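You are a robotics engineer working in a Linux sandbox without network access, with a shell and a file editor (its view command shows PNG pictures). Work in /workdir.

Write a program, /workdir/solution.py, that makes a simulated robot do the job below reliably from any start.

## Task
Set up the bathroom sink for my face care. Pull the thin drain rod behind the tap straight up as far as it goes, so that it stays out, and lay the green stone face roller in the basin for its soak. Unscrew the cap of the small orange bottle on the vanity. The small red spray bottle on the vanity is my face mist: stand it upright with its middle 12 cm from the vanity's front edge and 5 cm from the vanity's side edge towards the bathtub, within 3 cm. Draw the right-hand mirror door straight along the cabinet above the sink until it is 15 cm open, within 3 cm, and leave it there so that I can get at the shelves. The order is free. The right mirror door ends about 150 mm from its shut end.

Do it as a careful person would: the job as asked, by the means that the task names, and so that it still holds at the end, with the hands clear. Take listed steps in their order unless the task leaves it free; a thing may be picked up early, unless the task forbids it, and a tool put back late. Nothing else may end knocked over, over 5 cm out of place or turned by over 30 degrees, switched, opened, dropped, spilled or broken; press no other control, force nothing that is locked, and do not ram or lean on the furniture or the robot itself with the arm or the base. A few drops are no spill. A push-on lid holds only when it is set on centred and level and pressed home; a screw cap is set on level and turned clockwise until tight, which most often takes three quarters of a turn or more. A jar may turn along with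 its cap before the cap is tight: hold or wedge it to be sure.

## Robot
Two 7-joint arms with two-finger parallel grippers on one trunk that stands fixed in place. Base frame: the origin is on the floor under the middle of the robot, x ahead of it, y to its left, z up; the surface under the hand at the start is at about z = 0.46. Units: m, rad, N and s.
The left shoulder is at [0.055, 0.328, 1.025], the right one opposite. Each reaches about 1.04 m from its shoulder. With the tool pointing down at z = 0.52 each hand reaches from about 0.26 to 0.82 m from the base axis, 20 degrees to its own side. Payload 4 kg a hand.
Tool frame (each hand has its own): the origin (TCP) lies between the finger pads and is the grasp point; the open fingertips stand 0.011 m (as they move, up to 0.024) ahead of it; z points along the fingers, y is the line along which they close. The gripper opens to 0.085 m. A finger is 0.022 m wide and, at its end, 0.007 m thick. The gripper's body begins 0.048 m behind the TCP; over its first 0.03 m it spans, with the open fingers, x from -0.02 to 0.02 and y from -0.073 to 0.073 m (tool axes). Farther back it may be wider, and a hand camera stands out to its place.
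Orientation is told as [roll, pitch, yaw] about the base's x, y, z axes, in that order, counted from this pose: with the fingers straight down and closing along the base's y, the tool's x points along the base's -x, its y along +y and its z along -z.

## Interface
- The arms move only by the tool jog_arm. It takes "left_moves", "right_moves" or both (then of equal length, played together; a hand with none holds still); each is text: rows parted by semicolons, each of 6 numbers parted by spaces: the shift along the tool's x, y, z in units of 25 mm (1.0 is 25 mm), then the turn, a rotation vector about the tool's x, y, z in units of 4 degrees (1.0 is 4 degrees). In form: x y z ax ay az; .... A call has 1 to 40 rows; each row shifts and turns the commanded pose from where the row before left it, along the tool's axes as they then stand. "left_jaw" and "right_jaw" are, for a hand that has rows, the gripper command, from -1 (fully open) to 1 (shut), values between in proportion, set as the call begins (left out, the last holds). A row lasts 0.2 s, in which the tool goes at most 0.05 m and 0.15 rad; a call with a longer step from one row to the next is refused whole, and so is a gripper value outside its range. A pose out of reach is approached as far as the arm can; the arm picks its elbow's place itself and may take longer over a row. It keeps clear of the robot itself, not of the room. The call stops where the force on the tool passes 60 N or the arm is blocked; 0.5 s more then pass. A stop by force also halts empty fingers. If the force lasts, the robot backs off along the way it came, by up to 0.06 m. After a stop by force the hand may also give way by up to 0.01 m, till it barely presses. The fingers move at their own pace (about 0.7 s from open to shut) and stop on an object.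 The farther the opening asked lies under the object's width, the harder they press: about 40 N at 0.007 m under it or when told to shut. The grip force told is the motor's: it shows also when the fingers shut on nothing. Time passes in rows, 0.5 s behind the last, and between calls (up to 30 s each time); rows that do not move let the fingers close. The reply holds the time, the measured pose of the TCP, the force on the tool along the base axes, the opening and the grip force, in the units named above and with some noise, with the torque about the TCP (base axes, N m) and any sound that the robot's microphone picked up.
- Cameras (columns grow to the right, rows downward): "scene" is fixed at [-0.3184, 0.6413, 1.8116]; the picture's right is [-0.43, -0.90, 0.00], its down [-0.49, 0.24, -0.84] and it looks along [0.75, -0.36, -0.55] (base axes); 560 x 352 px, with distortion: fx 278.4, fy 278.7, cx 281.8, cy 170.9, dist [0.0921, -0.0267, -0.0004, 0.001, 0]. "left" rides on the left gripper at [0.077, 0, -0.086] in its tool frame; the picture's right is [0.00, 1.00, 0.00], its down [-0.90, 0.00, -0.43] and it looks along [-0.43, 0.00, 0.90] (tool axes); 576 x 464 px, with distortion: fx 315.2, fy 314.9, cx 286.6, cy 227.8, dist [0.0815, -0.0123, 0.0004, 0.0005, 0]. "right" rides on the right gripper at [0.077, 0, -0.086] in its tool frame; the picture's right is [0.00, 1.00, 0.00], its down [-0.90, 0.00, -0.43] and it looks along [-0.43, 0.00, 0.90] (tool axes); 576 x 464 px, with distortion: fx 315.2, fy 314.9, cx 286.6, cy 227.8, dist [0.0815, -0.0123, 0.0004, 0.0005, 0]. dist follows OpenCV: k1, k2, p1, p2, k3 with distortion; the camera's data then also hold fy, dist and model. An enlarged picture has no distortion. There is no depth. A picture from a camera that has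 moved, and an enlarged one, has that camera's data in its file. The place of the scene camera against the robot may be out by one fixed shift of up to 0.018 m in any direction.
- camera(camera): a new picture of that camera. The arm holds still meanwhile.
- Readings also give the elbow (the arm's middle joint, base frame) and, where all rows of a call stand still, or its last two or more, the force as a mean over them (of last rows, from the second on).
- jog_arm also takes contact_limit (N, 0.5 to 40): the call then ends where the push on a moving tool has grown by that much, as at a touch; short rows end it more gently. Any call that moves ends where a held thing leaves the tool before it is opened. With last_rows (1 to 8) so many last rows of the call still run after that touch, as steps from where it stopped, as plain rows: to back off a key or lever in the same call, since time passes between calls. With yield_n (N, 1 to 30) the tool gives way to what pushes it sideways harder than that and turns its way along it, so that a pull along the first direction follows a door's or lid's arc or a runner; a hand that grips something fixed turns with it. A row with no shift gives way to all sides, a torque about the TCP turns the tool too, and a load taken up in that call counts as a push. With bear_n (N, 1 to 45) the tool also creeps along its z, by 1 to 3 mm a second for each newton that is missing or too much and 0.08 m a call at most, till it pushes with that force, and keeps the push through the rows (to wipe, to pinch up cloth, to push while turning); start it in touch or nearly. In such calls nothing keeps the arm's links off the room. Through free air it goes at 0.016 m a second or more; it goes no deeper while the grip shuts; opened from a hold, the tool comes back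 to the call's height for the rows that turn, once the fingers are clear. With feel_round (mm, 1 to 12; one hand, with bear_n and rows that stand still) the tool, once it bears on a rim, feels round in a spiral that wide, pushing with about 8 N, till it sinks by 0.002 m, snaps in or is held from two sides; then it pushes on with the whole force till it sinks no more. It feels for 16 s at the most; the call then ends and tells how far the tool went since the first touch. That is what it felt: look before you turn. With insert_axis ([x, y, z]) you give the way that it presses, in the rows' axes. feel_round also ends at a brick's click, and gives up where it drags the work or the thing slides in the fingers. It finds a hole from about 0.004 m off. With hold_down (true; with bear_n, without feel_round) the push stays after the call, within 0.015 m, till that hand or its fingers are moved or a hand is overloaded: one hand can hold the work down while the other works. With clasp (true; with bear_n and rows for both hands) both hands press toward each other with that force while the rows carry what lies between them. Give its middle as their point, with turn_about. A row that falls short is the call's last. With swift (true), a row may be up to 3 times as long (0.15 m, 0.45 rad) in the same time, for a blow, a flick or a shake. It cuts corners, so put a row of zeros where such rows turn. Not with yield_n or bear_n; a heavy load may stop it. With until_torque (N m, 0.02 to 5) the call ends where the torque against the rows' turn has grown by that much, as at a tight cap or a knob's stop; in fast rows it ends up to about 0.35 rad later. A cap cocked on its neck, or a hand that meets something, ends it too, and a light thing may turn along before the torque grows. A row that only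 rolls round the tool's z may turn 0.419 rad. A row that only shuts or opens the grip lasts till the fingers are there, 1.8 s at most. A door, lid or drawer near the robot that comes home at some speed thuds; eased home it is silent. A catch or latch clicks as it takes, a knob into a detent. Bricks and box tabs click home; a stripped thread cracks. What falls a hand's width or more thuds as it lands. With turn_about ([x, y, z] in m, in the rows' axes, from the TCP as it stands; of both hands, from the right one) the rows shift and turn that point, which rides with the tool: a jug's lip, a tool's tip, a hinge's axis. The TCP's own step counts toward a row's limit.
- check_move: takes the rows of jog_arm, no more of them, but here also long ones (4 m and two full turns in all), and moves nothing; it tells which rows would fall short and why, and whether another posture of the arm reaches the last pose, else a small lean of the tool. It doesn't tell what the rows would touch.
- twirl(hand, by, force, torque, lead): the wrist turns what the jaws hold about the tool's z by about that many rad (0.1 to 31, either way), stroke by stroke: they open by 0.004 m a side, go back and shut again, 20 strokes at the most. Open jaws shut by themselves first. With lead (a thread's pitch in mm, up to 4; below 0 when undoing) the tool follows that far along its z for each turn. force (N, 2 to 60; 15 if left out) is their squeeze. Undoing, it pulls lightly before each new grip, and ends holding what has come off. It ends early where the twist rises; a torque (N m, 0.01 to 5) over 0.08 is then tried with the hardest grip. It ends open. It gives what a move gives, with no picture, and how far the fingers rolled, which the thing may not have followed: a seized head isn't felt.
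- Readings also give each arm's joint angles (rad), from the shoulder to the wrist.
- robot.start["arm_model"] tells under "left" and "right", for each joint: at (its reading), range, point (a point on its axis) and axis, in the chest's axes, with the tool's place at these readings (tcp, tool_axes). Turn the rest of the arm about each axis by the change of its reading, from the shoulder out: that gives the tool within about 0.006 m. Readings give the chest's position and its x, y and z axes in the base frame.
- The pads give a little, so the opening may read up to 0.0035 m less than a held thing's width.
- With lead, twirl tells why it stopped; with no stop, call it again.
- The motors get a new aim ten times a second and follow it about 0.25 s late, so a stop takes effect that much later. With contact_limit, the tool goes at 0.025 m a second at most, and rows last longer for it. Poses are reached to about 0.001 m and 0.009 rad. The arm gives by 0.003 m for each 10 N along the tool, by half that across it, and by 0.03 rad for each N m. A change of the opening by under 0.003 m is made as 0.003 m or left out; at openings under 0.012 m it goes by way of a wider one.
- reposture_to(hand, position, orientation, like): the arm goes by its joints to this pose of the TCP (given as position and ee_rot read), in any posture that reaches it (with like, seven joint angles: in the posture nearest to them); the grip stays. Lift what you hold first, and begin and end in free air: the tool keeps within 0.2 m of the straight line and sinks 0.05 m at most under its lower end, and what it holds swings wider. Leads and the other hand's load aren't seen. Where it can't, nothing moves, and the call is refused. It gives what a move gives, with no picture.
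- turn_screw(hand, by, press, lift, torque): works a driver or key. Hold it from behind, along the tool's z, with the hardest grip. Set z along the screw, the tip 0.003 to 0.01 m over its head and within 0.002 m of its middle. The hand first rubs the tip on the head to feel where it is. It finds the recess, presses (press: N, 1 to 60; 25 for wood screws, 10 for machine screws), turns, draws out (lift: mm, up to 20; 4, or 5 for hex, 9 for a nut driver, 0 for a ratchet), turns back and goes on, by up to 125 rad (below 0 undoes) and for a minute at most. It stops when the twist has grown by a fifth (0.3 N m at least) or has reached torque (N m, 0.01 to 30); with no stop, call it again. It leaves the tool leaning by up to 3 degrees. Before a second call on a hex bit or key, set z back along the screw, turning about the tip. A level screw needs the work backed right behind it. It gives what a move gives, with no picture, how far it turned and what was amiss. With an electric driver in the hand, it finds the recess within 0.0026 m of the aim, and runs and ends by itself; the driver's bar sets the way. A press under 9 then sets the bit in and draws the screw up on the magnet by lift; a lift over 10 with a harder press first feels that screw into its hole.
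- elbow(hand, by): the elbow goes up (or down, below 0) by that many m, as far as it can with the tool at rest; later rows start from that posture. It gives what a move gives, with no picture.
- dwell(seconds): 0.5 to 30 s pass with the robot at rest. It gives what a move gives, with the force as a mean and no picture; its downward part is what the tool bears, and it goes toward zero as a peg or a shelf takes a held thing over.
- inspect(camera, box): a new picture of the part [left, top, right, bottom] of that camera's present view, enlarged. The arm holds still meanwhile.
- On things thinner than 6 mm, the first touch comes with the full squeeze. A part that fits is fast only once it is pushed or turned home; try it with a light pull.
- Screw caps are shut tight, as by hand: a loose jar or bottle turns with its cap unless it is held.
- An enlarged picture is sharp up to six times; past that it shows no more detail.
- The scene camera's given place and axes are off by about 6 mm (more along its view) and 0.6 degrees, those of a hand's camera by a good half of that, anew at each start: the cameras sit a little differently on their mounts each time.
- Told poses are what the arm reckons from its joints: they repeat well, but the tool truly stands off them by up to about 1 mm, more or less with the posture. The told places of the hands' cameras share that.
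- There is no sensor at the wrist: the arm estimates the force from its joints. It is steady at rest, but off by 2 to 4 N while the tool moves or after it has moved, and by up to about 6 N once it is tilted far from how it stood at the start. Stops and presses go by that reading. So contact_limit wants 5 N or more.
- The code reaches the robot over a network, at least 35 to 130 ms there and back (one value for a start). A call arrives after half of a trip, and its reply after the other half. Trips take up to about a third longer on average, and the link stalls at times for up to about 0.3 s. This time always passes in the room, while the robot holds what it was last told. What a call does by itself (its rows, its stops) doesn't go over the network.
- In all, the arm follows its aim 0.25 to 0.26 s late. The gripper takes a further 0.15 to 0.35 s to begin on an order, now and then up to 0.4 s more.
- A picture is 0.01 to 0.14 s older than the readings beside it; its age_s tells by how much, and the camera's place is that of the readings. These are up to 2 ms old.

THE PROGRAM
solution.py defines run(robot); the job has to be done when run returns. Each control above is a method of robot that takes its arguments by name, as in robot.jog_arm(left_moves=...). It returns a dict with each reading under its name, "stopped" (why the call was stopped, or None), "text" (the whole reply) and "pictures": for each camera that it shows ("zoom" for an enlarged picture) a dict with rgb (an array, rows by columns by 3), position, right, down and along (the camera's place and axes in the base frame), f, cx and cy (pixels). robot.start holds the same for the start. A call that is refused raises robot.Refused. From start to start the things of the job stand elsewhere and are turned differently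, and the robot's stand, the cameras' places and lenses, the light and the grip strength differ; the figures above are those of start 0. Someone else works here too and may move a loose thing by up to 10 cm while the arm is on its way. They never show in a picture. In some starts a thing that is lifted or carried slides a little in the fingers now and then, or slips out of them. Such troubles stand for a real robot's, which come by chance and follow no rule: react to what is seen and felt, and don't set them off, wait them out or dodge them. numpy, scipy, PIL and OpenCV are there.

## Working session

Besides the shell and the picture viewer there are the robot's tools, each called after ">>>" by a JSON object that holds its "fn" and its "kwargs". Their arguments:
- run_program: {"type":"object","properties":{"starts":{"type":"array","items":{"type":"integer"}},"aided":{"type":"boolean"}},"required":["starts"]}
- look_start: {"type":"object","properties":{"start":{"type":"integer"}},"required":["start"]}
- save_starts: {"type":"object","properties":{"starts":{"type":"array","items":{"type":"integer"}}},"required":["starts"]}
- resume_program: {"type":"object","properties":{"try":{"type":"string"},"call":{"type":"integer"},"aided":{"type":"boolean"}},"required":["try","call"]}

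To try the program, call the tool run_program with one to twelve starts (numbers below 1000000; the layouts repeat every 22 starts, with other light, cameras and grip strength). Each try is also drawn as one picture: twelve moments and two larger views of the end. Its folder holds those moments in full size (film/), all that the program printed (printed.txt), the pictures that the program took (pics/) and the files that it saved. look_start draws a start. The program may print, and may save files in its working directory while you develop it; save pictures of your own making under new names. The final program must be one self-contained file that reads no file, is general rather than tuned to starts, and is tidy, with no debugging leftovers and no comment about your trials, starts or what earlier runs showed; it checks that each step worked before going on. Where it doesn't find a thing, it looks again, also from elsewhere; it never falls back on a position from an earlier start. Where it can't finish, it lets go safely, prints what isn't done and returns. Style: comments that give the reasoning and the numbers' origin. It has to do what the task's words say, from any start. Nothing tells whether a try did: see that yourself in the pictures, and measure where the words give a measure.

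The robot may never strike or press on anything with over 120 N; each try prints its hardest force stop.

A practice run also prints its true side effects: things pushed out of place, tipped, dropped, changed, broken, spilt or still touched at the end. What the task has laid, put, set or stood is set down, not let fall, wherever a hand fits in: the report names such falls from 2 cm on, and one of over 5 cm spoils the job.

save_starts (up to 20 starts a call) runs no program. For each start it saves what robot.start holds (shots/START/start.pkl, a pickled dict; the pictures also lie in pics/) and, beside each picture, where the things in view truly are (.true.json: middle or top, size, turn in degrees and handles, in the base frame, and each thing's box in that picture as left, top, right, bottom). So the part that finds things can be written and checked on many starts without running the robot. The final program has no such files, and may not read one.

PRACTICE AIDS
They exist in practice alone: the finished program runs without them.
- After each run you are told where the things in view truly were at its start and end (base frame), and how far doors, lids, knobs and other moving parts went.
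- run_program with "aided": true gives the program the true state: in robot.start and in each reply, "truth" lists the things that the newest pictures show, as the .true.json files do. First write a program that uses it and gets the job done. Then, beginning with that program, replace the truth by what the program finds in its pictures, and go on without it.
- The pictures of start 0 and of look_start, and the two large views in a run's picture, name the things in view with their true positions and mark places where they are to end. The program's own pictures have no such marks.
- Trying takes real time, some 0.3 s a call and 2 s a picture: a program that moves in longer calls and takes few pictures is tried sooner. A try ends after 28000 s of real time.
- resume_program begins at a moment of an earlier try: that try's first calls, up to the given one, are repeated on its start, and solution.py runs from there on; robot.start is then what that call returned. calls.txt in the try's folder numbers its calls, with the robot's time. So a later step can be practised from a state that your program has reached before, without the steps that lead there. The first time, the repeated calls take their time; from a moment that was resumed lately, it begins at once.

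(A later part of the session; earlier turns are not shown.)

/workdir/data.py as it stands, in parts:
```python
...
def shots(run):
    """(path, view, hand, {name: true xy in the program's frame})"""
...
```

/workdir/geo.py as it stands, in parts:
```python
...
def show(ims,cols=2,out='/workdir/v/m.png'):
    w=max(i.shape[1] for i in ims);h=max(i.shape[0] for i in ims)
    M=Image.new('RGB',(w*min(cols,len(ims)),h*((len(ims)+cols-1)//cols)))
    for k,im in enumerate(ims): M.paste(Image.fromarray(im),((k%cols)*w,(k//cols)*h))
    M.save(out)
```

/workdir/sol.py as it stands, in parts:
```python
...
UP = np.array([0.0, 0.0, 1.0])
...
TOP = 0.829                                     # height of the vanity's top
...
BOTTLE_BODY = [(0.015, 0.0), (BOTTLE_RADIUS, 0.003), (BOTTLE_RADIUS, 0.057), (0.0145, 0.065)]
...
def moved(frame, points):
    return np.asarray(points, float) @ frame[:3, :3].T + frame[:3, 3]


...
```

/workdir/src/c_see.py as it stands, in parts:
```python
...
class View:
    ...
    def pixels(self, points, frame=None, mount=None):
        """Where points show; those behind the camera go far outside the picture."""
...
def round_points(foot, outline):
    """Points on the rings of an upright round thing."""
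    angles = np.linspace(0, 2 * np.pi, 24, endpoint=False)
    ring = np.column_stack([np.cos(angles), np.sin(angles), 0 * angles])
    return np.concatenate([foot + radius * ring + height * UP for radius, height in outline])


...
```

```bash
cd /workdir && sed -n 1,300p src/f_job.py
```

```text
# --------------------------------------------------------------- the job ----

MIST_GOAL = np.array([FRONT + 0.12, TUB_SIDE - 0.05, TOP])
DOOR_GOAL = 0.15
GOAL_SLACK = 0.015          # half of what the task allows for the mist and the door
ROLLER_BED = np.array([-0.02, 0.0, BASIN_FLOOR])        # the flat beside the drain
BOTTLE_COLOURS = {"mist": "red", "gel": "orange"}
# Openings with 0.007 to 0.014 to spare on each side; the mist stands 0.018 from the soap.
KNOB_OPENING, HANDLE_OPENING, ROLLER_OPENING = 0.026, 0.04, 0.04
BOTTLE_OPENING, CAP_OPENING = 0.054, 0.04
CARRY_HEIGHT = 0.007        # from so low a bottle that slips out stays standing
CAP_PITCH = 2.5             # mm a turn, as usual on such small bottles
ALL_HEADINGS = range(-180, 180, 15)


def heading_of(direction):
    return np.degrees(np.arctan2(direction[1], direction[0]))


def degrees_between(a, b):
    """The shorter turn from heading a to heading b."""
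    return (b - a + 180) % 360 - 180


def spot_of(place):
    return place[:3, 3]


def bottle_grasp(foot, heading, dip, camera_up=True):
    """A grasp on a bottle's straight part, just above its middle of mass.

    The steeper the hand, the more it holds with its fingertips, so that the
    palm stays off the bottle's head.
    """
    axes, steep = aimed(heading, dip, camera_up), np.sin(np.radians(dip))
    return backed(pose(foot + (0.038 + 0.008 * steep) * UP, axes), 0.008 + 0.005 * steep)


def way_to(grasp, distance=0.06):
    """The two poses from which a hand looks on its way in, and the grasp itself."""
    before = backed(grasp, distance)
    return [shifted(before, max(SAFE_HEIGHT + 0.01 - before[2, 3], 0.02) * UP), before, grasp]


def off_the_flat(points):
    """0 where a small thing stands safely, 1 at the basin's rim or at an edge of the top."""
    return ramp(basin_radius(points), 1.2, 1.0) + ramp(edge_room(points), 0.03, 0.01)


class Job:
    """The five steps.  Each may be called again after a Trouble and goes on from what it sees."""

    def __init__(self, robot):
        self.robot = robot
        self.hands = Hands(robot)
        self.planner = self.hands.planner
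        self.homes = {hand: joints for hand, (joints, _) in self.planner.stands.items()}
        self.near = None        # the hand whose shoulder is nearer to the basin
        self.calibration = dict.fromkeys(HANDS, 0.0)    # how well each camera's mount was fitted
        self.places = {}        # loose thing -> a pose on the surface under its middle
        self.loaded = None      # the hand that carries something
        self.door = 0.0         # how far it is open
        self.gel_home = None    # where the bottle has to go back to, once it was moved
        self.cap_off = False

    # --- looking ---

    def view_from_above(self, spot, distance, headings=ALL_HEADINGS):
        """Let the near hand's camera look down on a spot of the top, as straight as it can."""
        options = []
        for heading, slant in product(headings, (0, 15, 30)):
            along, axes = aimed(heading, 90 - slant)[:, 2], aimed(heading, 90 - slant - CAMERA_DIP)
            camera = np.r_[spot[:2], TOP] - distance * along
            options.append((2 * [pose(camera - axes @ CAMERA_IN_TOOL, axes)], slant / 20))
        choices = self.planner.rank(self.near, options, [(FULL_OPENING,)], least=FREE_MARGIN)
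        self.hands.travel(choices, FULL_OPENING)
        return self.hands.look(self.near)

    def other_headings(self):
        """Headings from which the near hand's fingers hide other things than they do now."""
        now = heading_of(self.hands.tool(self.near)[:3, 2])
        return [heading for heading in ALL_HEADINGS if abs(degrees_between(now, heading)) > 50]

    def locate_vanity(self):
        """Find the vanity roughly in the first pictures, then exactly from above."""
        hands = self.hands
        place, match = find_vanity([View(p) for p in self.robot.start["pictures"].values()])
        if match < 0.35:
            raise Trouble("the vanity doesn't show in the pictures")
        self.planner.set_frame(level_pose(*place))
        hand = self.near = min(HANDS, key=lambda h: np.hypot(*self.planner.arms[h].shoulder[:2]))
        shots, headings = [], ALL_HEADINGS
        # From the last, lowest place both fingers show before the bright top.
        for spot, distance in (((-0.08, -0.13), 0.46), ((-0.05, 0.13), 0.46), ((-0.04, 0.0), 0.36)):
            shots.append((self.view_from_above(spot, distance, headings),
                          hands.in_base(hand), hands.width(hand)))
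            headings = self.other_headings()
        mount, _ = fit_mount(*shots[-1])
        place, mount, share = fit_vanity(shots, place, mount)
        if DEBUG: print('vanity', place, 'mount', mount, 'share', share, 'match', match)
        if share < 0.4:
            raise Trouble("the vanity's edges don't show where they should")
        self.planner.set_frame(level_pose(*place))
        hands.mounts[hand], self.calibration[hand] = mount, 1.0
        for view, _, _ in shots:
            view.frame, view.mount = self.planner.frame, mount
        for name in ("mist", "gel", "roller"):
            self.find(name, [view for view, _, _ in shots])

    def find(self, name, views, anywhere=False):
        """Look for a loose thing in pictures; notes and returns its place, or returns None."""
        around = None if anywhere or name not in self.places else spot_of(self.places[name])
        place = (find_roller(views, TOP, around) if name == "roller"
                 else find_bottle(views, BOTTLE_COLOURS[name], around))
        if place is not None:
            self.put(name, place)
        if DEBUG: report(self, name, place)
        return place

    def put(self, name, place):
        """Note a loose thing's place, also as something for the arms to keep clear of."""
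        self.places[name] = place
        x, y, foot = spot_of(place)
        body = (x, y, BOTTLE_RADIUS, foot, foot + BOTTLE_BODY[-1][1])
        self.planner.things[name] = {
            "mist": [body, (x, y, SPRAY_HEAD_RADIUS, foot, foot + MIST_HEIGHT)],
            "gel": [body, (x, y, CAP_RADIUS, foot, foot + CAP_FOOT + CAP_HEIGHT)],
            "cap": [(x, y, CAP_RADIUS, foot, foot + CAP_HEIGHT)],
            "roller": [(*moved(place, [along, 0, 0])[:2], 0.018, foot, foot + 0.018)
                       for along in np.linspace(-0.055, 0.055, 5)]}[name]

    def search(self, name):
        """Look for a loose thing from several places, first from near where it was last seen."""
        spots = [(-0.08, -0.15), (-0.05, 0.15), (-0.15, 0.0), (0.03, -0.2), (0.03, 0.2)]
        if name in self.places:
            spots.insert(0, 0.7 * spot_of(self.places[name]))
        self.stow(other_hand(self.near))
        headings = ALL_HEADINGS
        for spot in spots:
            place = self.find(name, [self.view_from_above(spot, 0.4, headings)], anywhere=True)
            if place is not None:
                return place
            headings = self.other_headings()
        raise Trouble(f"the {name} doesn't show standing or lying on the vanity as it should")

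    def close_look(self, hand):
        """A picture by a hand near its work.  The far hand's camera is calibrated on these."""
        view = self.hands.look(hand)
        if self.calibration[hand] < 0.8:
            mount, share = fit_mount(view, self.hands.in_base(hand), self.hands.width(hand))
            if DEBUG: print('mount', hand, mount, share)
            if share > max(self.calibration[hand], 0.55) and (np.abs(mount) < 3 * MOUNT_SPREAD).all():
                view.mount = self.hands.mounts[hand] = mount
                self.calibration[hand] = share
        return view

    def find_grip(self, hand, near, size, sign, reach, what):
        """Find the knob or the handle before the hand; if need be, look again from aside."""
        hands, here, face = self.hands, self.hands.aim(hand), np.array([size[0] / 2, 0.0, 0.0])
        for aside in (0.0, 0.02, -0.02):
            if aside:
                hands.line(hand, shifted(backed(here, 0.02), [0.0, aside, 0.0]))
            seen = find_upright_bar(self.close_look(hand), near - face, size[1:], sign, reach)
            if aside:
                hands.line(hand, here)
            if seen is not None:
                return seen + face
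        raise Trouble(f"the {what} doesn't show")

    # --- going to and from the work ---

    def stow(self, hand):
        """Take an arm out of the way: the near one high over the top, the other as it began."""
        if hand == self.near:
            self.view_from_above((-0.06, 0.0), 0.48)
        elif np.abs(self.planner.stands[hand][0] - self.homes[hand]).max() > 0.3:
            self.hands.travel([Choice(0.0, hand, self.homes[hand], None, [], [])], FULL_OPENING)

    def reach_for(self, name, plan, opening):
        """Bring an open hand round a loose thing, following it if someone moves it.

        plan(place) gives choices whose scripts begin with way_to()'s poses and the lifted
        grasp.  Returns the hand and the script, those four poses set on the thing as seen.
        """
        hands = self.hands
        for _ in range(4):
            planned = self.places[name] if name in self.places else self.search(name)
            choice = hands.travel(plan(planned), opening)
            hand, script, way_out = choice.hand, choice.script.copy(), []
            for k in (0, 1):
                view = self.close_look(hand)
                seen = {other: self.find(other, [view]) for other in list(self.places)
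                        if other != "cap"}[name]
                if seen is None:
                    break
                script[:4] = seen @ np.linalg.inv(planned) @ choice.script[:4]
                shift, turn = gap_between(planned, seen)
                if (np.linalg.norm(shift) > 0.01 or np.linalg.norm(turn) > 0.15 or not
                        self.planner.rank_from_here(hand, [(script[k + 1:], 0.0)], choice.legs[k:], 0.0)):
                    break
                way_out = [hands.aim(hand)]
                hands.settle(hand, script[k + 1])
            else:
                return hand, script
            if way_out:
                hands.line(hand, *way_out)
            if seen is None:
                self.search(name)
        raise Trouble(f"the {name} isn't found twice in the same place")

    def carry(self, hand, way, beneath, opening):
        """Carry what a hand holds along a way, set it down by touch and let go of it.

        The hand goes down until it feels the touch, at most to the pose beneath.
        """
        hands, width = self.hands, self.hands.width(hand)
        self.loaded = hand
        hands.line(hand, *way, speed=0.08)
        touched = hands.lower(hand, beneath)
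        if DEBUG: print('set down', touched, hands.tool(hand)[:3, 3] - beneath[:3, 3], hands.force(hand), hands.width(hand))
        if hands.width(hand) < width - 0.005:
            raise Trouble("it has slipped out of the fingers")
        if not touched:
            raise Trouble("nothing bears it where it should be set down")
        hands.grip(hand, opening)
        self.loaded = None

    def let_go(self):
        """After a trouble: set down what is carried, open the hands and draw them back."""
        hands = self.hands
        for hand in sorted(HANDS, key=lambda hand: -hands.tool(hand)[2, 3]):
            hands.ease(hand)
            if hand == self.loaded and hands.width(hand) > 0.005:
                hands.lower(hand, shifted(hands.aim(hand), -0.14 * UP))
            if hands.reading[f"{hand}_grip_force"] > 5:
                hands.grip(hand, hands.width(hand) + 0.02 if hands.width(hand) > 0.005 else 0.05)
            joints, width = self.planner.stands[hand]
            tool = hands.aim(hand)
            if (self.planner.clearance(hand, joints, width) > FREE_MARGIN
                    and tool[2, 3] > SAFE_HEIGHT):
                continue
            options = [(way_to(tool, back)[1::-1], abs(back - 0.06)) for back in (0.06, 0.03, 0.002)]
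            leg = (width, ("vanity", "cabinet", "handle", *self.places))
            for choice in self.planner.rank_from_here(hand, options, 2 * [leg], -0.01)[:1]:
                hands.jog(hand, choice.script[1:], speed=0.05)
        self.loaded = None

    # --- the drain rod ---

    def pull_rod(self):
        hands, options = self.hands, []
        # The camera stays on the room's side, where it sees the knob before the splash back.
        for heading, dip in product(range(-40, 41, 10), (55, 62, 70, 78)):
            grasp = backed(pose(KNOB, aimed(heading, dip, camera_up=False)), 0.014)
            above = backed(grasp, 0.05)
            options.append(([above, grasp, shifted(grasp, ROD_TRAVEL * UP), shifted(above, 0.07 * UP)],
                            abs(heading) / 100 + abs(dip - 70) / 40))
        choice = hands.travel(self.planner.rank(self.near, options, 3 * [(KNOB_OPENING,)]), KNOB_OPENING)
        hand, (above, grasp, _, clear) = choice.hand, choice.script

        def find_knob():
            return self.find_grip(hand, KNOB + ROD_TRAVEL / 2 * UP, KNOB_SIZE, -1, (0.012, 0.018), "knob")

        knob = find_knob()
        hands.settle(hand, shifted(grasp, knob - KNOB))
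        hands.take(hand, KNOB_SIZE[1], "knob")
        # Up in small steps, till the rod no longer follows a pull of 10 N.
        start, rest = hands.tool(hand)[2, 3], hands.force(hand)[2]
        for _ in range(20):
            height = hands.tool(hand)[2, 3]
            stopped = hands.jog(hand, [shifted(hands.aim(hand), 0.003 * UP)], speed=0.015)
            rise, pull = hands.tool(hand)[2, 3] - start, rest - hands.force(hand)[2]
            at_end = (pull > 10 and start + rise - height < 0.0007
                      and knob[2] + rise > KNOB[2] + ROD_TRAVEL - 0.006)
            if DEBUG: print(f'  ({rise:.4f} {pull:.1f})', end='')
            if at_end or stopped or rise > ROD_TRAVEL + 0.005:
                break
        hands.ease(hand)
        hands.grip(hand, KNOB_OPENING)
        hands.line(hand, shifted(above, rise * UP))
        stays = at_end and find_knob()[2] > knob[2] + rise - 0.004
        hands.line(hand, clear)
        if not stays:
            raise Trouble("the rod has sunk back" if at_end else "the rod's end wasn't felt")

    # --- the mirror door ---

    def open_door(self):
        hands, options = self.hands, []
        sideways = np.array([0.0, 1.0, 0.0])
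        for dip, camera_up in product((-20, -12, -4, 4, 12), (True, False)):
            axes = aimed(0, dip, camera_up)
            # The pads' foremost corner stays 0.003 off the glass.
            lead = tip_lead(HANDLE_SIZE[1]) * axes[:, 2] + [0.011 * abs(axes[0, 0]), 0.0, 0.0]
            shut = pose(np.r_[MIRROR - 0.003, HANDLE[1:]] - lead, axes)
            grasp, end = shifted(shut, self.door * sideways), shifted(shut, DOOR_GOAL * sideways)
            options.append(([backed(grasp, 0.06), grasp, end, backed(end, 0.06)], abs(dip) / 40))
        legs = 3 * [(HANDLE_OPENING, ("cabinet", "handle"))]
```

```bash
cd /workdir && sed -n 300,600p src/f_job.py; cat src/g_run.py src/y_debug.py dev_run.py dev_aid.py
```

```text
        legs = 3 * [(HANDLE_OPENING, ("cabinet", "handle"))]
        choice = hands.travel(self.planner.rank(self.near, options, legs), HANDLE_OPENING)
        hand, (before, grasp, _, _) = choice.hand, choice.script

        def see_door():
            self.door = self.find_grip(hand, HANDLE + self.door * sideways, HANDLE_SIZE, 1,
                                       (0.02, 0.006), "door's handle")[1] - HANDLE[1]

        expected = self.door
        see_door()
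        hands.settle(hand, shifted(grasp, (self.door - expected) * sideways))
        hands.take(hand, HANDLE_SIZE[1], "door's handle")
        # The arm lags by about 1 mm for each newton that the door takes; the readings show that.
        for _ in range(6):
            self.door = hands.tool(hand)[1, 3] - HANDLE[1]
            if DEBUG: print('  door', self.door, hands.force(hand), hands.width(hand))
            if abs(DOOR_GOAL - self.door) < 0.003 or hands.jog(
                    hand, [shifted(hands.aim(hand), (DOOR_GOAL - self.door) * sideways)], speed=0.04):
                break
        hands.ease(hand)
        self.door = hands.tool(hand)[1, 3] - HANDLE[1]
        hands.grip(hand, HANDLE_OPENING)
        hands.line(hand, shifted(before, (self.door - expected) * sideways))
        see_door()
        if abs(DOOR_GOAL - self.door) > GOAL_SLACK:
            raise Trouble(f"the door stands {self.door * 1000:.0f} mm open")

    # --- the roller ---

    def roller_choices(self, place):
        middle, along = spot_of(place), place[:3, 0]
        balance = middle + 0.008 * along        # the stone head is the heavier end
        options = []
        for flip, dip, camera_up in product((0, 180), (90, 75, 60, 45), (True, False)):
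            if dip == 90 and not camera_up:
                continue
            axes = aimed(heading_of(along) + flip, dip, camera_up)
            # The pads' lowest corner stays 0.0015 above the top.
            lead = tip_lead(ROLLER_THICKNESS) * axes[:, 2] - 0.011 * abs(axes[2, 0]) * UP
            grasp = pose(balance + 0.0015 * UP - lead + 0.004 * axes[:, 2] * [1, 1, 0], axes)
            for lie in (-90, 90):       # lengthwise in the oval basin
                turn = degrees_between(heading_of(along), lie)
                laid = shifted(swung(grasp, middle, np.radians(turn)), ROLLER_BED - middle)
                way = [shifted(laid, [-0.05, 0.0, TOP - BASIN_FLOOR + 0.012]),
                       shifted(laid, [-0.025, 0.0, 0.06]), shifted(laid, 0.025 * UP)]
                options.append(([*way_to(grasp, 0.07), shifted(grasp, 0.012 * UP), *way,
                                 shifted(laid, 0.005 * UP)], (90 - dip) / 40 + abs(turn) / 120))
        legs = 2 * [(ROLLER_OPENING, ("roller", "vanity"))] + 5 * [(0.03, ("vanity",), ("roller",))]
        return [choice for hand in HANDS for choice in self.planner.rank(hand, options, legs)]

    def roller_in_basin(self):
        """Look whether the roller lies at the bottom of the basin."""
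        self.stow(other_hand(self.near))
        headings = ALL_HEADINGS
        for distance in (0.3, 0.24):
            place = find_roller([self.view_from_above(ROLLER_BED, distance, headings)],
                                BASIN_FLOOR, ROLLER_BED)
            if DEBUG: print('in basin', None if place is None else spot_of(place))
            if place is not None and basin_radius(spot_of(place)) < 0.5:
                return True
            headings = self.other_headings()
        return False

    def lay_roller(self):
        if "roller" not in self.places and self.roller_in_basin():
            return
        hand, script = self.reach_for("roller", self.roller_choices, ROLLER_OPENING)
        lifted, *way, laid = script[3:]
        self.hands.take(hand, ROLLER_THICKNESS, "roller")
        del self.places["roller"], self.planner.things["roller"]
        self.carry(hand, [lifted, *way], shifted(laid, -0.02 * UP), 0.03)
        self.hands.line(hand, *way[::-1], shifted(way[0], 0.1 * UP))
        if not self.roller_in_basin():
            raise Trouble("the roller doesn't show at the bottom of the basin")

    # --- the bottles ---

    def bend_between(self, name, foot, goal):
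        """A corner for a bottle's way that keeps it over the flat and off other things."""
        bends = top_grid(0.02)[2].reshape(-1, 3)
        ways = np.concatenate([np.linspace(foot, bends, 16), np.linspace(bends, goal, 16)])
        gaps = self.planner.room_distance(ways + 0.02 * UP, ("vanity", name)) - BOTTLE_RADIUS
        costs = (np.linalg.norm(bends - foot, axis=1) + np.linalg.norm(bends - goal, axis=1)
                 + 0.05 * np.linalg.norm(bends - (foot + goal) / 2, axis=1)
                 + 0.5 * off_the_flat(ways).mean(axis=0) + 2 * ramp(gaps, 0.025, 0.005).mean(axis=0)
                 + 10 * (gaps.min(axis=0) < 0.004))
        return bends[costs.argmin()]

    def carry_choices(self, name, foot, goal, swings):
        """Ways for either hand to take a bottle at foot and stand it at goal."""
        bend, options = self.bend_between(name, foot, goal), []
        for heading, dip, camera_up, swing in product(
                range(-120, 121, 15), (20, 35, 50, 65, 80), (True, False), swings):
            grasp = bottle_grasp(foot, heading, dip, camera_up)
            over_bend, stood = (
                shifted(swung(grasp, foot, np.radians(swing) * share), place - foot)
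                for share, place in ((0.5, bend), (1.0, goal)))
            lifted = [shifted(tool, CARRY_HEIGHT * UP) for tool in (grasp, over_bend, stood)]
            options.append(([*way_to(grasp), *lifted, *way_to(stood)[::-1]],
                            abs(dip - 45) / 100 + abs(swing) / 60))
        legs = (2 * [(BOTTLE_OPENING,)] + 4 * [(2 * BOTTLE_RADIUS, (), (name,))]
                + 2 * [(BOTTLE_OPENING, (), (name,))])
        return [choice for hand in HANDS for choice in self.planner.rank(hand, options, legs)]

    def stands_at(self, name, goal):
        return np.linalg.norm(spot_of(self.places[name]) - goal) < GOAL_SLACK

    def carry_bottle(self, name, goal, swings):
        """Stand a bottle at a goal, turned by one of the swings (degrees)."""
        hands = self.hands
        hand, script = self.reach_for(
            name, lambda place: self.carry_choices(name, spot_of(place), goal, swings), BOTTLE_OPENING)
        *way, stood, before, above = script[3:]
        hands.take(hand, 2 * BOTTLE_RADIUS, f"{name} bottle")
        if name == "gel" and self.gel_home is None:
            self.gel_home = spot_of(self.places[name])
        foot = np.linalg.solve(script[2], self.places[name][:, 3])
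        try:
            self.carry(hand, way, shifted(stood, -0.006 * UP), BOTTLE_OPENING)
        finally:    # wherever the hand has got to, the bottle is near it
            self.put(name, pose(np.r_[(hands.tool(hand) @ foot)[:2], TOP], np.eye(3)))
        hands.line(hand, before, above)
        if self.find(name, [self.close_look(hand)]) is None:
            self.search(name)
        if not self.stands_at(name, goal):
            raise Trouble(f"the {name} bottle doesn't stand where it was to be set down")

    def place_mist(self):
        if "mist" not in self.places or not self.stands_at("mist", MIST_GOAL):
            self.carry_bottle("mist", MIST_GOAL, (0, -30, 30, -60, 60))
        self.stow(other_hand(self.near))

    # --- the cap ---

    def turn_choices(self, hand, foot, heading):
        """Ways for a hand to come down on the cap and roll 75 degrees either way.

        twirl's strokes go 60 degrees either way.
        """
        options = []
        # The fingertips end 0.002 over the cap's rim.
        tcp = foot + (CAP_FOOT + 0.002 + tip_lead(2 * CAP_RADIUS)) * UP
        for turn in range(-180, 180, 30):
            grasp = pose(tcp, aimed(heading + turn, 90))
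            rolled = [swung(grasp, foot, np.radians(roll)) for roll in (-75, 75)]
            # Best with the camera facing the holding hand, whose fingers then hide least.
            options.append(([backed(grasp, 0.07), grasp, *rolled], abs(turn) / 200))
        return self.planner.rank(hand, options, 3 * [(CAP_OPENING, ("gel",))], least=0.004)

    def hold_choices(self, place):
        """Ways to hold the bottle from the side that leave the other hand room on the cap.

        At a dip of 14 degrees the hand just clears both the top and the turning hand.
        """
        planner, foot, choices = self.planner, spot_of(place), []
        options = [(way_to(bottle_grasp(foot, heading, 14)), 0.0) for heading in ALL_HEADINGS]
        for holder in HANDS:
            turner, stand, headings = other_hand(holder), planner.stands[holder], []
            if not self.turn_choices(turner, foot, 0.0):
                continue
            for hold in planner.rank(holder, options, 2 * [(BOTTLE_OPENING,)]):
                heading = round(heading_of(hold.script[0][:3, 2]))
                if heading not in headings and len(headings) < 4:
                    headings.append(heading)
                    planner.stands[holder] = (hold.last, 2 * BOTTLE_RADIUS)
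                    choices += [hold._replace(cost=hold.cost + turn.cost)
                                for turn in self.turn_choices(turner, foot, heading)[:1]]
            planner.stands[holder] = stand
        return choices

    def work_spot(self):
        """The nearest place on the top where both hands can work on the bottle."""
        place = self.places["gel"]
        spots = [np.array([x, y, TOP]) for x, y in (
            (-0.14, -0.25), (-0.19, -0.25), (-0.2, -0.19), (-0.2, -0.13), (-0.205, -0.06), (-0.2, 0.13))]
        spots.sort(key=lambda spot: np.linalg.norm(spot - spot_of(place)))
        try:
            for spot in [spot_of(place)] + spots:
                self.put("gel", pose(spot, np.eye(3)))
                if (self.planner.room_distance(spot + 0.01 * UP, ("vanity", "gel")) > 0.03
                        and self.hold_choices(self.places["gel"])):
                    return spot
        finally:
            self.put("gel", place)
        raise Trouble("there is no place where both hands reach the bottle")

    def lay_cap(self, hand, foot):
        """Set the cap that a hand holds over the bottle down beside it, off the bottle's way home."""
        hands, tool = self.hands, self.hands.aim(hand)
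        home = foot if self.gel_home is None else self.gel_home
        bend = self.bend_between("gel", foot, home)
        way_home = np.vstack([np.linspace(foot, bend, 20), np.linspace(bend, home, 20)])
        options = []
        for heading, distance, roll in product(ALL_HEADINGS, (0.055, 0.07, 0.09, 0.12), range(-150, 61, 30)):
            spot = foot + distance * aimed(heading, 0)[:, 2]
            if off_the_flat(spot) < 0.5 and np.linalg.norm(way_home - spot, axis=1).min() > 0.05:
                over = pose(np.r_[spot[:2], tool[2, 3]], about_z(np.radians(roll)) @ tool[:3, :3])
                # There the fingertips are 0.01 above the top.
                low = shifted(over, (TOP + 0.01 + tip_lead(2 * CAP_RADIUS) - tool[2, 3]) * UP)
                options.append(([over, low, shifted(low, -0.008 * UP), shifted(over, 0.04 * UP)],
                                10 * distance + 2 * off_the_flat(spot) + abs(roll) / 200))
        legs = [(2 * CAP_RADIUS,)] + 3 * [(CAP_OPENING, ("vanity",))]
        choices = self.planner.rank_from_here(hand, options, legs, least=0.004)
        if not choices:
            raise Trouble("there is no room to set the cap down")
        _, over, low, laid, clear = choices[0].script
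        self.carry(hand, [over, low], shifted(laid, -0.005 * UP), CAP_OPENING)
        self.put("cap", pose(np.r_[laid[:2, 3], TOP], np.eye(3)))
        hands.line(hand, clear)

    def unscrew(self):
        """Hold the bottle with one hand while the other turns the cap off and sets it down."""
        hands = self.hands
        holder, hold = self.reach_for("gel", self.hold_choices, BOTTLE_OPENING)
        hands.take(holder, 2 * BOTTLE_RADIUS, "gel bottle")
        turner, planned = other_hand(holder), spot_of(self.places["gel"])
        turn = hands.travel(self.turn_choices(turner, planned, heading_of(hold[2][:3, 2])), CAP_OPENING)
        # Each camera is unsure along its own view; together they find the axis to about 1 mm.
        self.find("gel", [self.close_look(turner), self.close_look(holder)])
        foot = planned + np.clip(spot_of(self.places["gel"]) - planned, -0.003, 0.003)
        grasp = shifted(turn.script[1], foot - planned)
        hands.settle(turner, grasp)
        hands.take(turner, 2 * CAP_RADIUS, "cap")
        for _ in range(3):
            # The torque lets the hardest grip be tried on a cap that is hand-tight.
            reply = self.robot.twirl(hand=turner, by=-6 * np.pi, force=40, torque=1.0, lead=-CAP_PITCH)
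            hands.note(reply)
            hands.resync(turner)
            if DEBUG: print(reply["text"][reply["text"].index("fingers rolled"):], gap_between(grasp, hands.tool(turner)), hands.force(turner), hands.force(holder))
            if hands.width(turner) < 2 * CAP_RADIUS + 0.004:    # it ends shut only on a free cap
                break
            hands.line(turner, shifted(grasp, (hands.tool(turner) - grasp)[2, 3] * UP))
        else:
            raise Trouble("the cap doesn't come off")
        self.loaded = turner
        if (hands.jog(turner, [shifted(hands.aim(turner), 0.02 * UP)], contact_limit=8)
                or abs(hands.width(turner) - 2 * CAP_RADIUS) > 0.004):
            raise Trouble("the cap doesn't come up with the fingers")
        self.cap_off = True
        self.lay_cap(turner, foot)
        self.stow(turner)
        # The pull on the cap may have raised the bottle by a millimetre or two.
        hands.lower(holder, shifted(hold[2], -0.002 * UP))
        hands.grip(holder, BOTTLE_OPENING)
        hands.line(holder, hold[1], hold[0])

    def open_gel(self):
        """Unscrew the cap; if both hands can't reach the bottle, fetch it and take it back."""
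        if not self.cap_off:
            if "gel" not in self.places:
                self.search("gel")
            for hand in HANDS:
                self.stow(hand)
            spot = self.work_spot()
            if DEBUG: print('work spot', spot)
            if not self.stands_at("gel", spot):
                self.carry_bottle("gel", spot, (0,))
                for hand in HANDS:
                    self.stow(hand)
            self.unscrew()
        if self.gel_home is not None and not self.stands_at("gel", self.gel_home):
            for hand in HANDS:
                self.stow(hand)
            self.carry_bottle("gel", self.gel_home, (0,))
        self.stow(other_hand(self.near))


def attempt(job, what, step):
    """Try a step up to three times; returns whether it worked."""
    for _ in range(3):
        try:
            step()
            return True
        except Trouble as trouble:
            print(f"Trouble with {what}: {trouble}.")
            job.let_go()
    return False


def run(robot):
    job = Job(robot)
    if DEBUG: job.TF = true_frame(robot)
    if not attempt(job, "finding the vanity", job.locate_vanity):
        print("Nothing is done: the vanity wasn't found.")
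        return
    if DEBUG and job.TF is not None: D=np.linalg.inv(job.TF)@job.planner.frame;print('FRAME ERR',D[:3,3],D[1,0])
    # The open bottle comes last, when the least is left to do around it.
    steps = {"the drain rod": job.pull_rod, "the mirror door": job.open_door,
             "the face roller": job.lay_roller, "the face mist": job.place_mist,
             "the orange bottle": job.open_gel}
    undone = [what for what, step in steps.items() if not attempt(job, what, step)]
    for hand in HANDS:
        job.stow(hand)
    print(f"Not done: {', '.join(undone)}." if undone else "All is done.")
DEBUG=False
def true_frame(robot):
    t={x['name']:x for x in robot.start.get('truth',[])}
    if t: return level_pose(*t['bathroom sink']['top'][:2],np.radians(t['bathroom sink']['yaw']))
def report(J,name,place):
    if place is None: return
    if getattr(J,'TF',None) is None: return print('   seen',name,place[:3,3])
    k={'mist':'face mist bottle','gel':'travel shower gel','roller':'jade face roller'}[name]
    tr=[x for x in J.hands.last_truth if x['name']==k]
    e=None if not tr else (moved(J.planner.frame,place[:3,3])-tr[0]['centre'])@J.TF[:3,:3]
    print('   seen',name,place[:3,3],'err mm',None if e is None else (e[:2]*1000).round(1),'t',J.hands.reading['clock'])
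DEBUG=True
np.set_printoptions(precision=4,suppress=True,linewidth=200)
def _find_grip(self, hand, near, size, sign, reach, what):
    view=self.close_look(hand);face=np.array([size[0]/2,0,0])
    seen=find_upright_bar(view,near-face,size[1:],sign,reach)
    tr=[x for x in self.hands.last_truth if x['name']==('pop-up drain rod' if sign<0 else 'right mirror door')][0]
    p=moved(np.linalg.inv(self.planner.frame),tr['handles'][0])
    print('GRIP',what,p,None if seen is None else ((seen+face-p)*1000).round(1))
    import pickle;self.n=getattr(self,'n',0)+1
    pickle.dump(dict(view=view.__dict__,true=p,what=what,near=near),open(f'grip{self.n}.pkl','wb'))
    return p
Job.find_grip=_find_grip
```

```bash
cd /workdir && cat data.py t_bot.py t_job.py truth.py; ls runs
```

```text
"""labelled hand pictures from aided runs"""
import re,glob,json,numpy as np
from PIL import Image
import sol,truth
from sol import *
def nums(s): return np.array([float(x) for x in re.findall(r'-?\d+\.?\d*(?:e-?\d+)?',s)])
def view(path):
    d=json.load(open(path[:-4]+'.json'));d['rgb']=np.array(Image.open(path).convert('RGB'));return View(d)
def tframe(i):
    t,s=truth.load(i%22);o,R,a=truth.frame(t);return pose(o,R)
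def shots(run):
    """(path, view, hand, {name: true xy in the program's frame})"""
    i=int(re.search(r'start(\d+)',run).group(1));TF=tframe(i)
    L=open(run+'/printed.txt').read().split('\n')
    v=[l for l in L if l.startswith('vanity')][0];n=nums(v);F=level_pose(*n[:3])
    times=[float(l.split()[1]) for l in open(run+'/calls.txt') if l.rstrip().endswith('camera')]
    pics=sorted(p for p in glob.glob(run+'/pics/*.png') if '/000_' not in p)
    near=re.search(r'_(left|right)\.',pics[0]).group(1);mounts={near:n[3:9],other_hand(near):np.zeros(6)};best=0.55
    for l in L:
        if l.startswith('mount '+other_hand(near)):
            m=nums(l)
            if m[6]>best and (abs(m[:6])<3*MOUNT_SPREAD).all(): best=m[6];mounts[other_hand(near)]=m[:6]
    known={'mist':[],'gel':[]}
    for l in L:
        m=re.match(r'\s+seen (mist|gel) \[(.*?)\] err mm \[(.*?)\] t (.*)',l)
        if m: known[m.group(1)].append((float(m.group(4)),nums(m.group(2))[:2]-nums(m.group(3))/1000))
    out=[]
    for p,t in zip(pics,times):
        V=view(p);hand=re.search(r'_(left|right)\.',p).group(1);V.frame=F;V.mount=mounts[hand];lab={}
        for name,k in known.items():
            a=[x for tt,x in k if tt<=t+0.3] or [x for tt,x in k][:1];b=[x for tt,x in k if tt>=t-0.3] or a[-1:]
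            if a and np.linalg.norm(a[-1]-b[0])<0.004: lab[name]=a[-1]
        if 'start14' in run and '015' in run and t>560: lab.pop('gel',None)
        out.append((p,V,hand,lab))
    return out
from data import *
import sys,pickle,os
runs=sys.argv[1:] or ['runs/014_start3','runs/015_start1','runs/015_start6','runs/015_start11','runs/015_start14']
bad=[];n=0;errs=[];miss=[]
for r in runs:
    last={}
    for p,V,hand,lab in shots(r):
        for name,xy in lab.items():
            foot=np.r_[xy,TOP];px=V.pixels(round_points(foot,BOTTLE_BODY));col=BOTTLE_COLOURS[name]
            inview=(px>0).all() and (px<[576,464]).all()
            cam=moved(np.linalg.inv(V.frame),V.place);dist=np.linalg.norm(cam-foot-0.03*UP)
            key=(name,tuple(cam.round(2)))
            if key in last: continue
            last[key]=1
            f=find_bottle([V],col)
            e=None if f is None else (f[:2,3]-xy)*1000
            if f is None and not inview: continue
            n+=1
            if e is not None: errs.append((dist,np.linalg.norm(e)))
            if e is None or np.linalg.norm(e)>2+10*dist:
                print(p[5:],name,'dist %.2f'%dist,None if e is None else e.round(1),'inview',inview)
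                im=(V.rgb*255).astype(np.uint8).copy();c=px.mean(0).clip(0,[575,463]).astype(int)
                if f is not None:
                    q=V.pixels(round_points(f[:3,3],BOTTLE_BODY))
                    if np.linalg.norm(e)>40: c=q.mean(0).clip(0,[575,463]).astype(int)
                    cv2.polylines(im,[cv2.convexHull(q.astype(np.int32))],True,(0,0,255),1)
                cv2.polylines(im,[cv2.convexHull(px.astype(np.int32))],True,(0,255,0),1)
                h=int(max(40,np.ptp(px,axis=0).max()*0.8));h=min(h,200)
                im=cv2.copyMakeBorder(im,h,h,h,h,0)[c[1]:c[1]+2*h,c[0]:c[0]+2*h];im=cv2.resize(im,(220,220),interpolation=cv2.INTER_CUBIC)
                cv2.putText(im,p[9:].replace('/pics/',' ')[5:-4],(2,12),0,0.4,(0,255,255));bad.append(im)
errs=np.array(errs);print(n,'cases',len(errs),'found; close (<0.25) err pct',np.percentile(errs[errs[:,0]<0.25,1],[50,90,100]).round(1),'far',np.percentile(errs[errs[:,0]>=0.25,1],[50,90,100]).round(1))
import geo
if bad: geo.show(bad[:42],7)
from sol import *
import sol,truth,sys,time
np.set_printoptions(precision=3,suppress=True,linewidth=200)
class R: pass
def job(i):
    t,s=truth.load(i);o,Rm,a=truth.frame(t);F=pose(o,Rm);r=R();r.start=s;s.setdefault('stopped',None)
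    J=Job(r);J.planner.set_frame(F);Fi=np.linalg.inv(F)
    J.near=min(HANDS,key=lambda h:np.hypot(*J.planner.arms[h].shoulder[:2]))
    for n,k in[('mist','face mist bottle'),('gel','travel shower gel')]:J.put(n,pose(np.r_[moved(Fi,t[k]['centre'])[:2],TOP],np.eye(3)))
    y=np.radians(t['jade face roller']['yaw'])-a
    J.put('roller',pose(np.r_[moved(Fi,t['jade face roller']['centre'])[:2],TOP],about_z(y)))
    return J
import json,pickle,numpy as np
def load(i):
    t={}
    for c in ['scene','left','right']:
        for x in json.load(open(f'/workdir/shots/{i}/pics/000_{c}.true.json'))['things']: t[x['name']]=x
    s=pickle.load(open(f'/workdir/shots/{i}/start.pkl','rb'))
    return t,s
def frame(t):
    a=np.radians(t['bathroom sink']['yaw']); o=np.array(t['bathroom sink']['top']); o[2]=0
    R=np.array([[np.cos(a),-np.sin(a),0],[np.sin(a),np.cos(a),0],[0,0,1]])
    return o,R,a
003_start0
004_start3
005_start11
006_start11
009_start3
010_start0
011_start3
012_start3
013_start3
014_start3
015_start1
015_start11
015_start14
015_start6
016_start14
017_start14
018_start0
018_start1
018_start11
018_start14
018_start2
018_start3
018_start4
018_start6
019_start14
020_start11
021_start14
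022_start11
023_start14
024_start14
025_start14
026_start14
027_start11
```

```bash
cd /workdir && cat > t_look.py <<'EOF'
from data import *
import sys,geo
name=sys.argv[1]
runs=['runs/014_start3','runs/015_start1','runs/015_start6','runs/015_start11','runs/015_start14']
ims=[]
for r in runs:
    last={}
    for p,V,hand,lab in shots(r):
        if name not in lab: continue
        foot=np.r_[lab[name],TOP];px=V.pixels(round_points(foot,BOTTLE_BODY+[(0.009,0.098)]))
        cam=moved(np.linalg.inv(V.frame),V.place);dist=np.linalg.norm(cam-foot-0.03*UP)
        key=tuple(cam.round(2))
        if key in last or dist>0.3 or not((px>0).all() and (px<[576,464]).all()): continue
        last[key]=1
        c=((px.max(0)+px.min(0))/2).astype(int);h=int(np.ptp(px,axis=0).max()*0.65)
        im=np.array(Image.open(p).convert('RGB'));im=cv2.copyMakeBorder(im,h,h,h,h,0)[c[1]:c[1]+2*h,c[0]:c[0]+2*h];S=330/(2*h)
        im=cv2.resize(im,(330,330),interpolation=cv2.INTER_CUBIC)
        for rr,hh in BOTTLE_BODY+([(0.009,0.07),(0.009,0.098)] if name=='mist' else [(0.0115,0.071),(0.0115,0.086)]):
            q=(V.pixels(round_points(foot,[(rr,hh)]))-c+h+0.5)*S
            for x in q: cv2.circle(im,tuple(x.astype(int)),1,(0,255,0),-1)
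        cv2.putText(im,p[9:].replace('/pics/',' ')[5:-4]+' %.2f'%dist,(2,12),0,0.45,(0,255,255));ims.append(im)
print(len(ims));geo.show(ims[:20],5)
EOF
python t_look.py mist
```

```text
16
```

View /workdir/v/m.png

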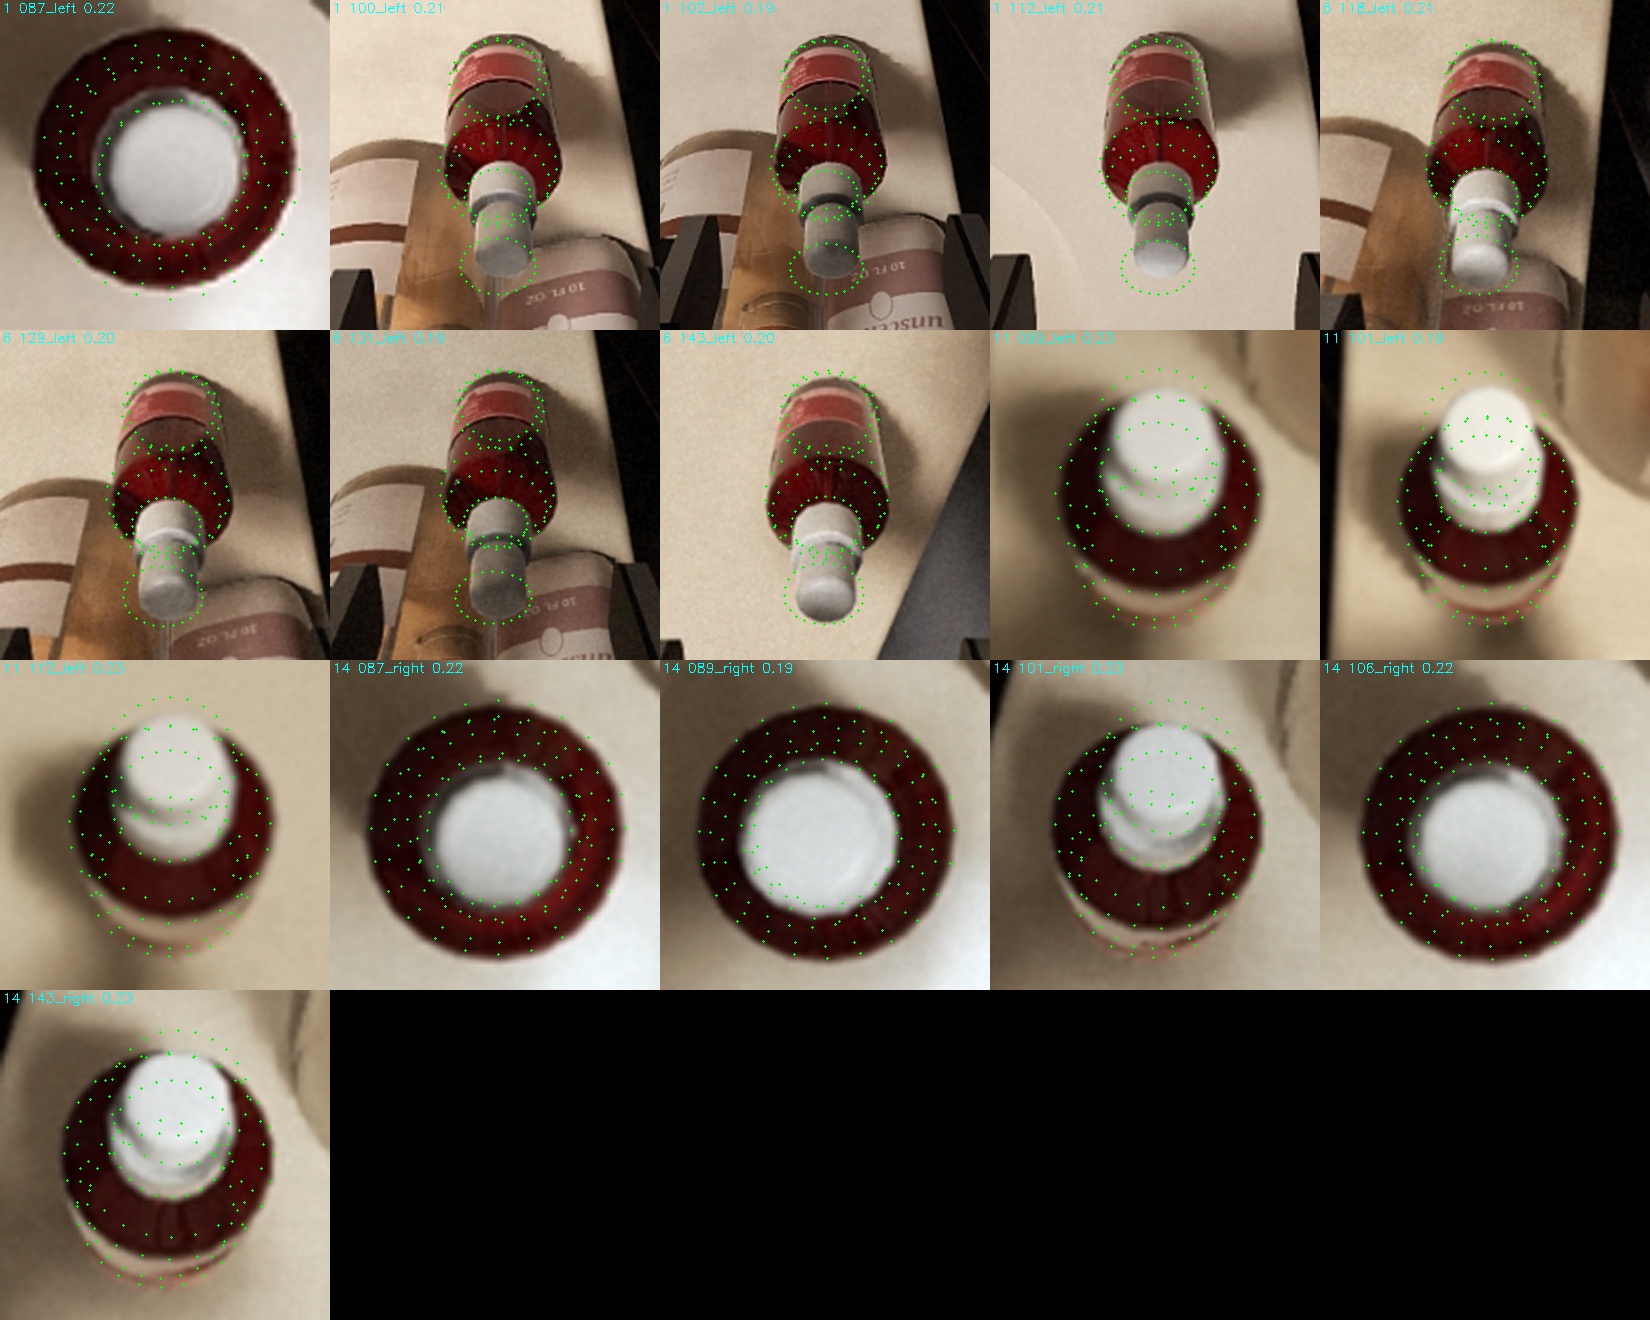

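```bash
cd /workdir && python t_look.py gel
```

```text
28
```

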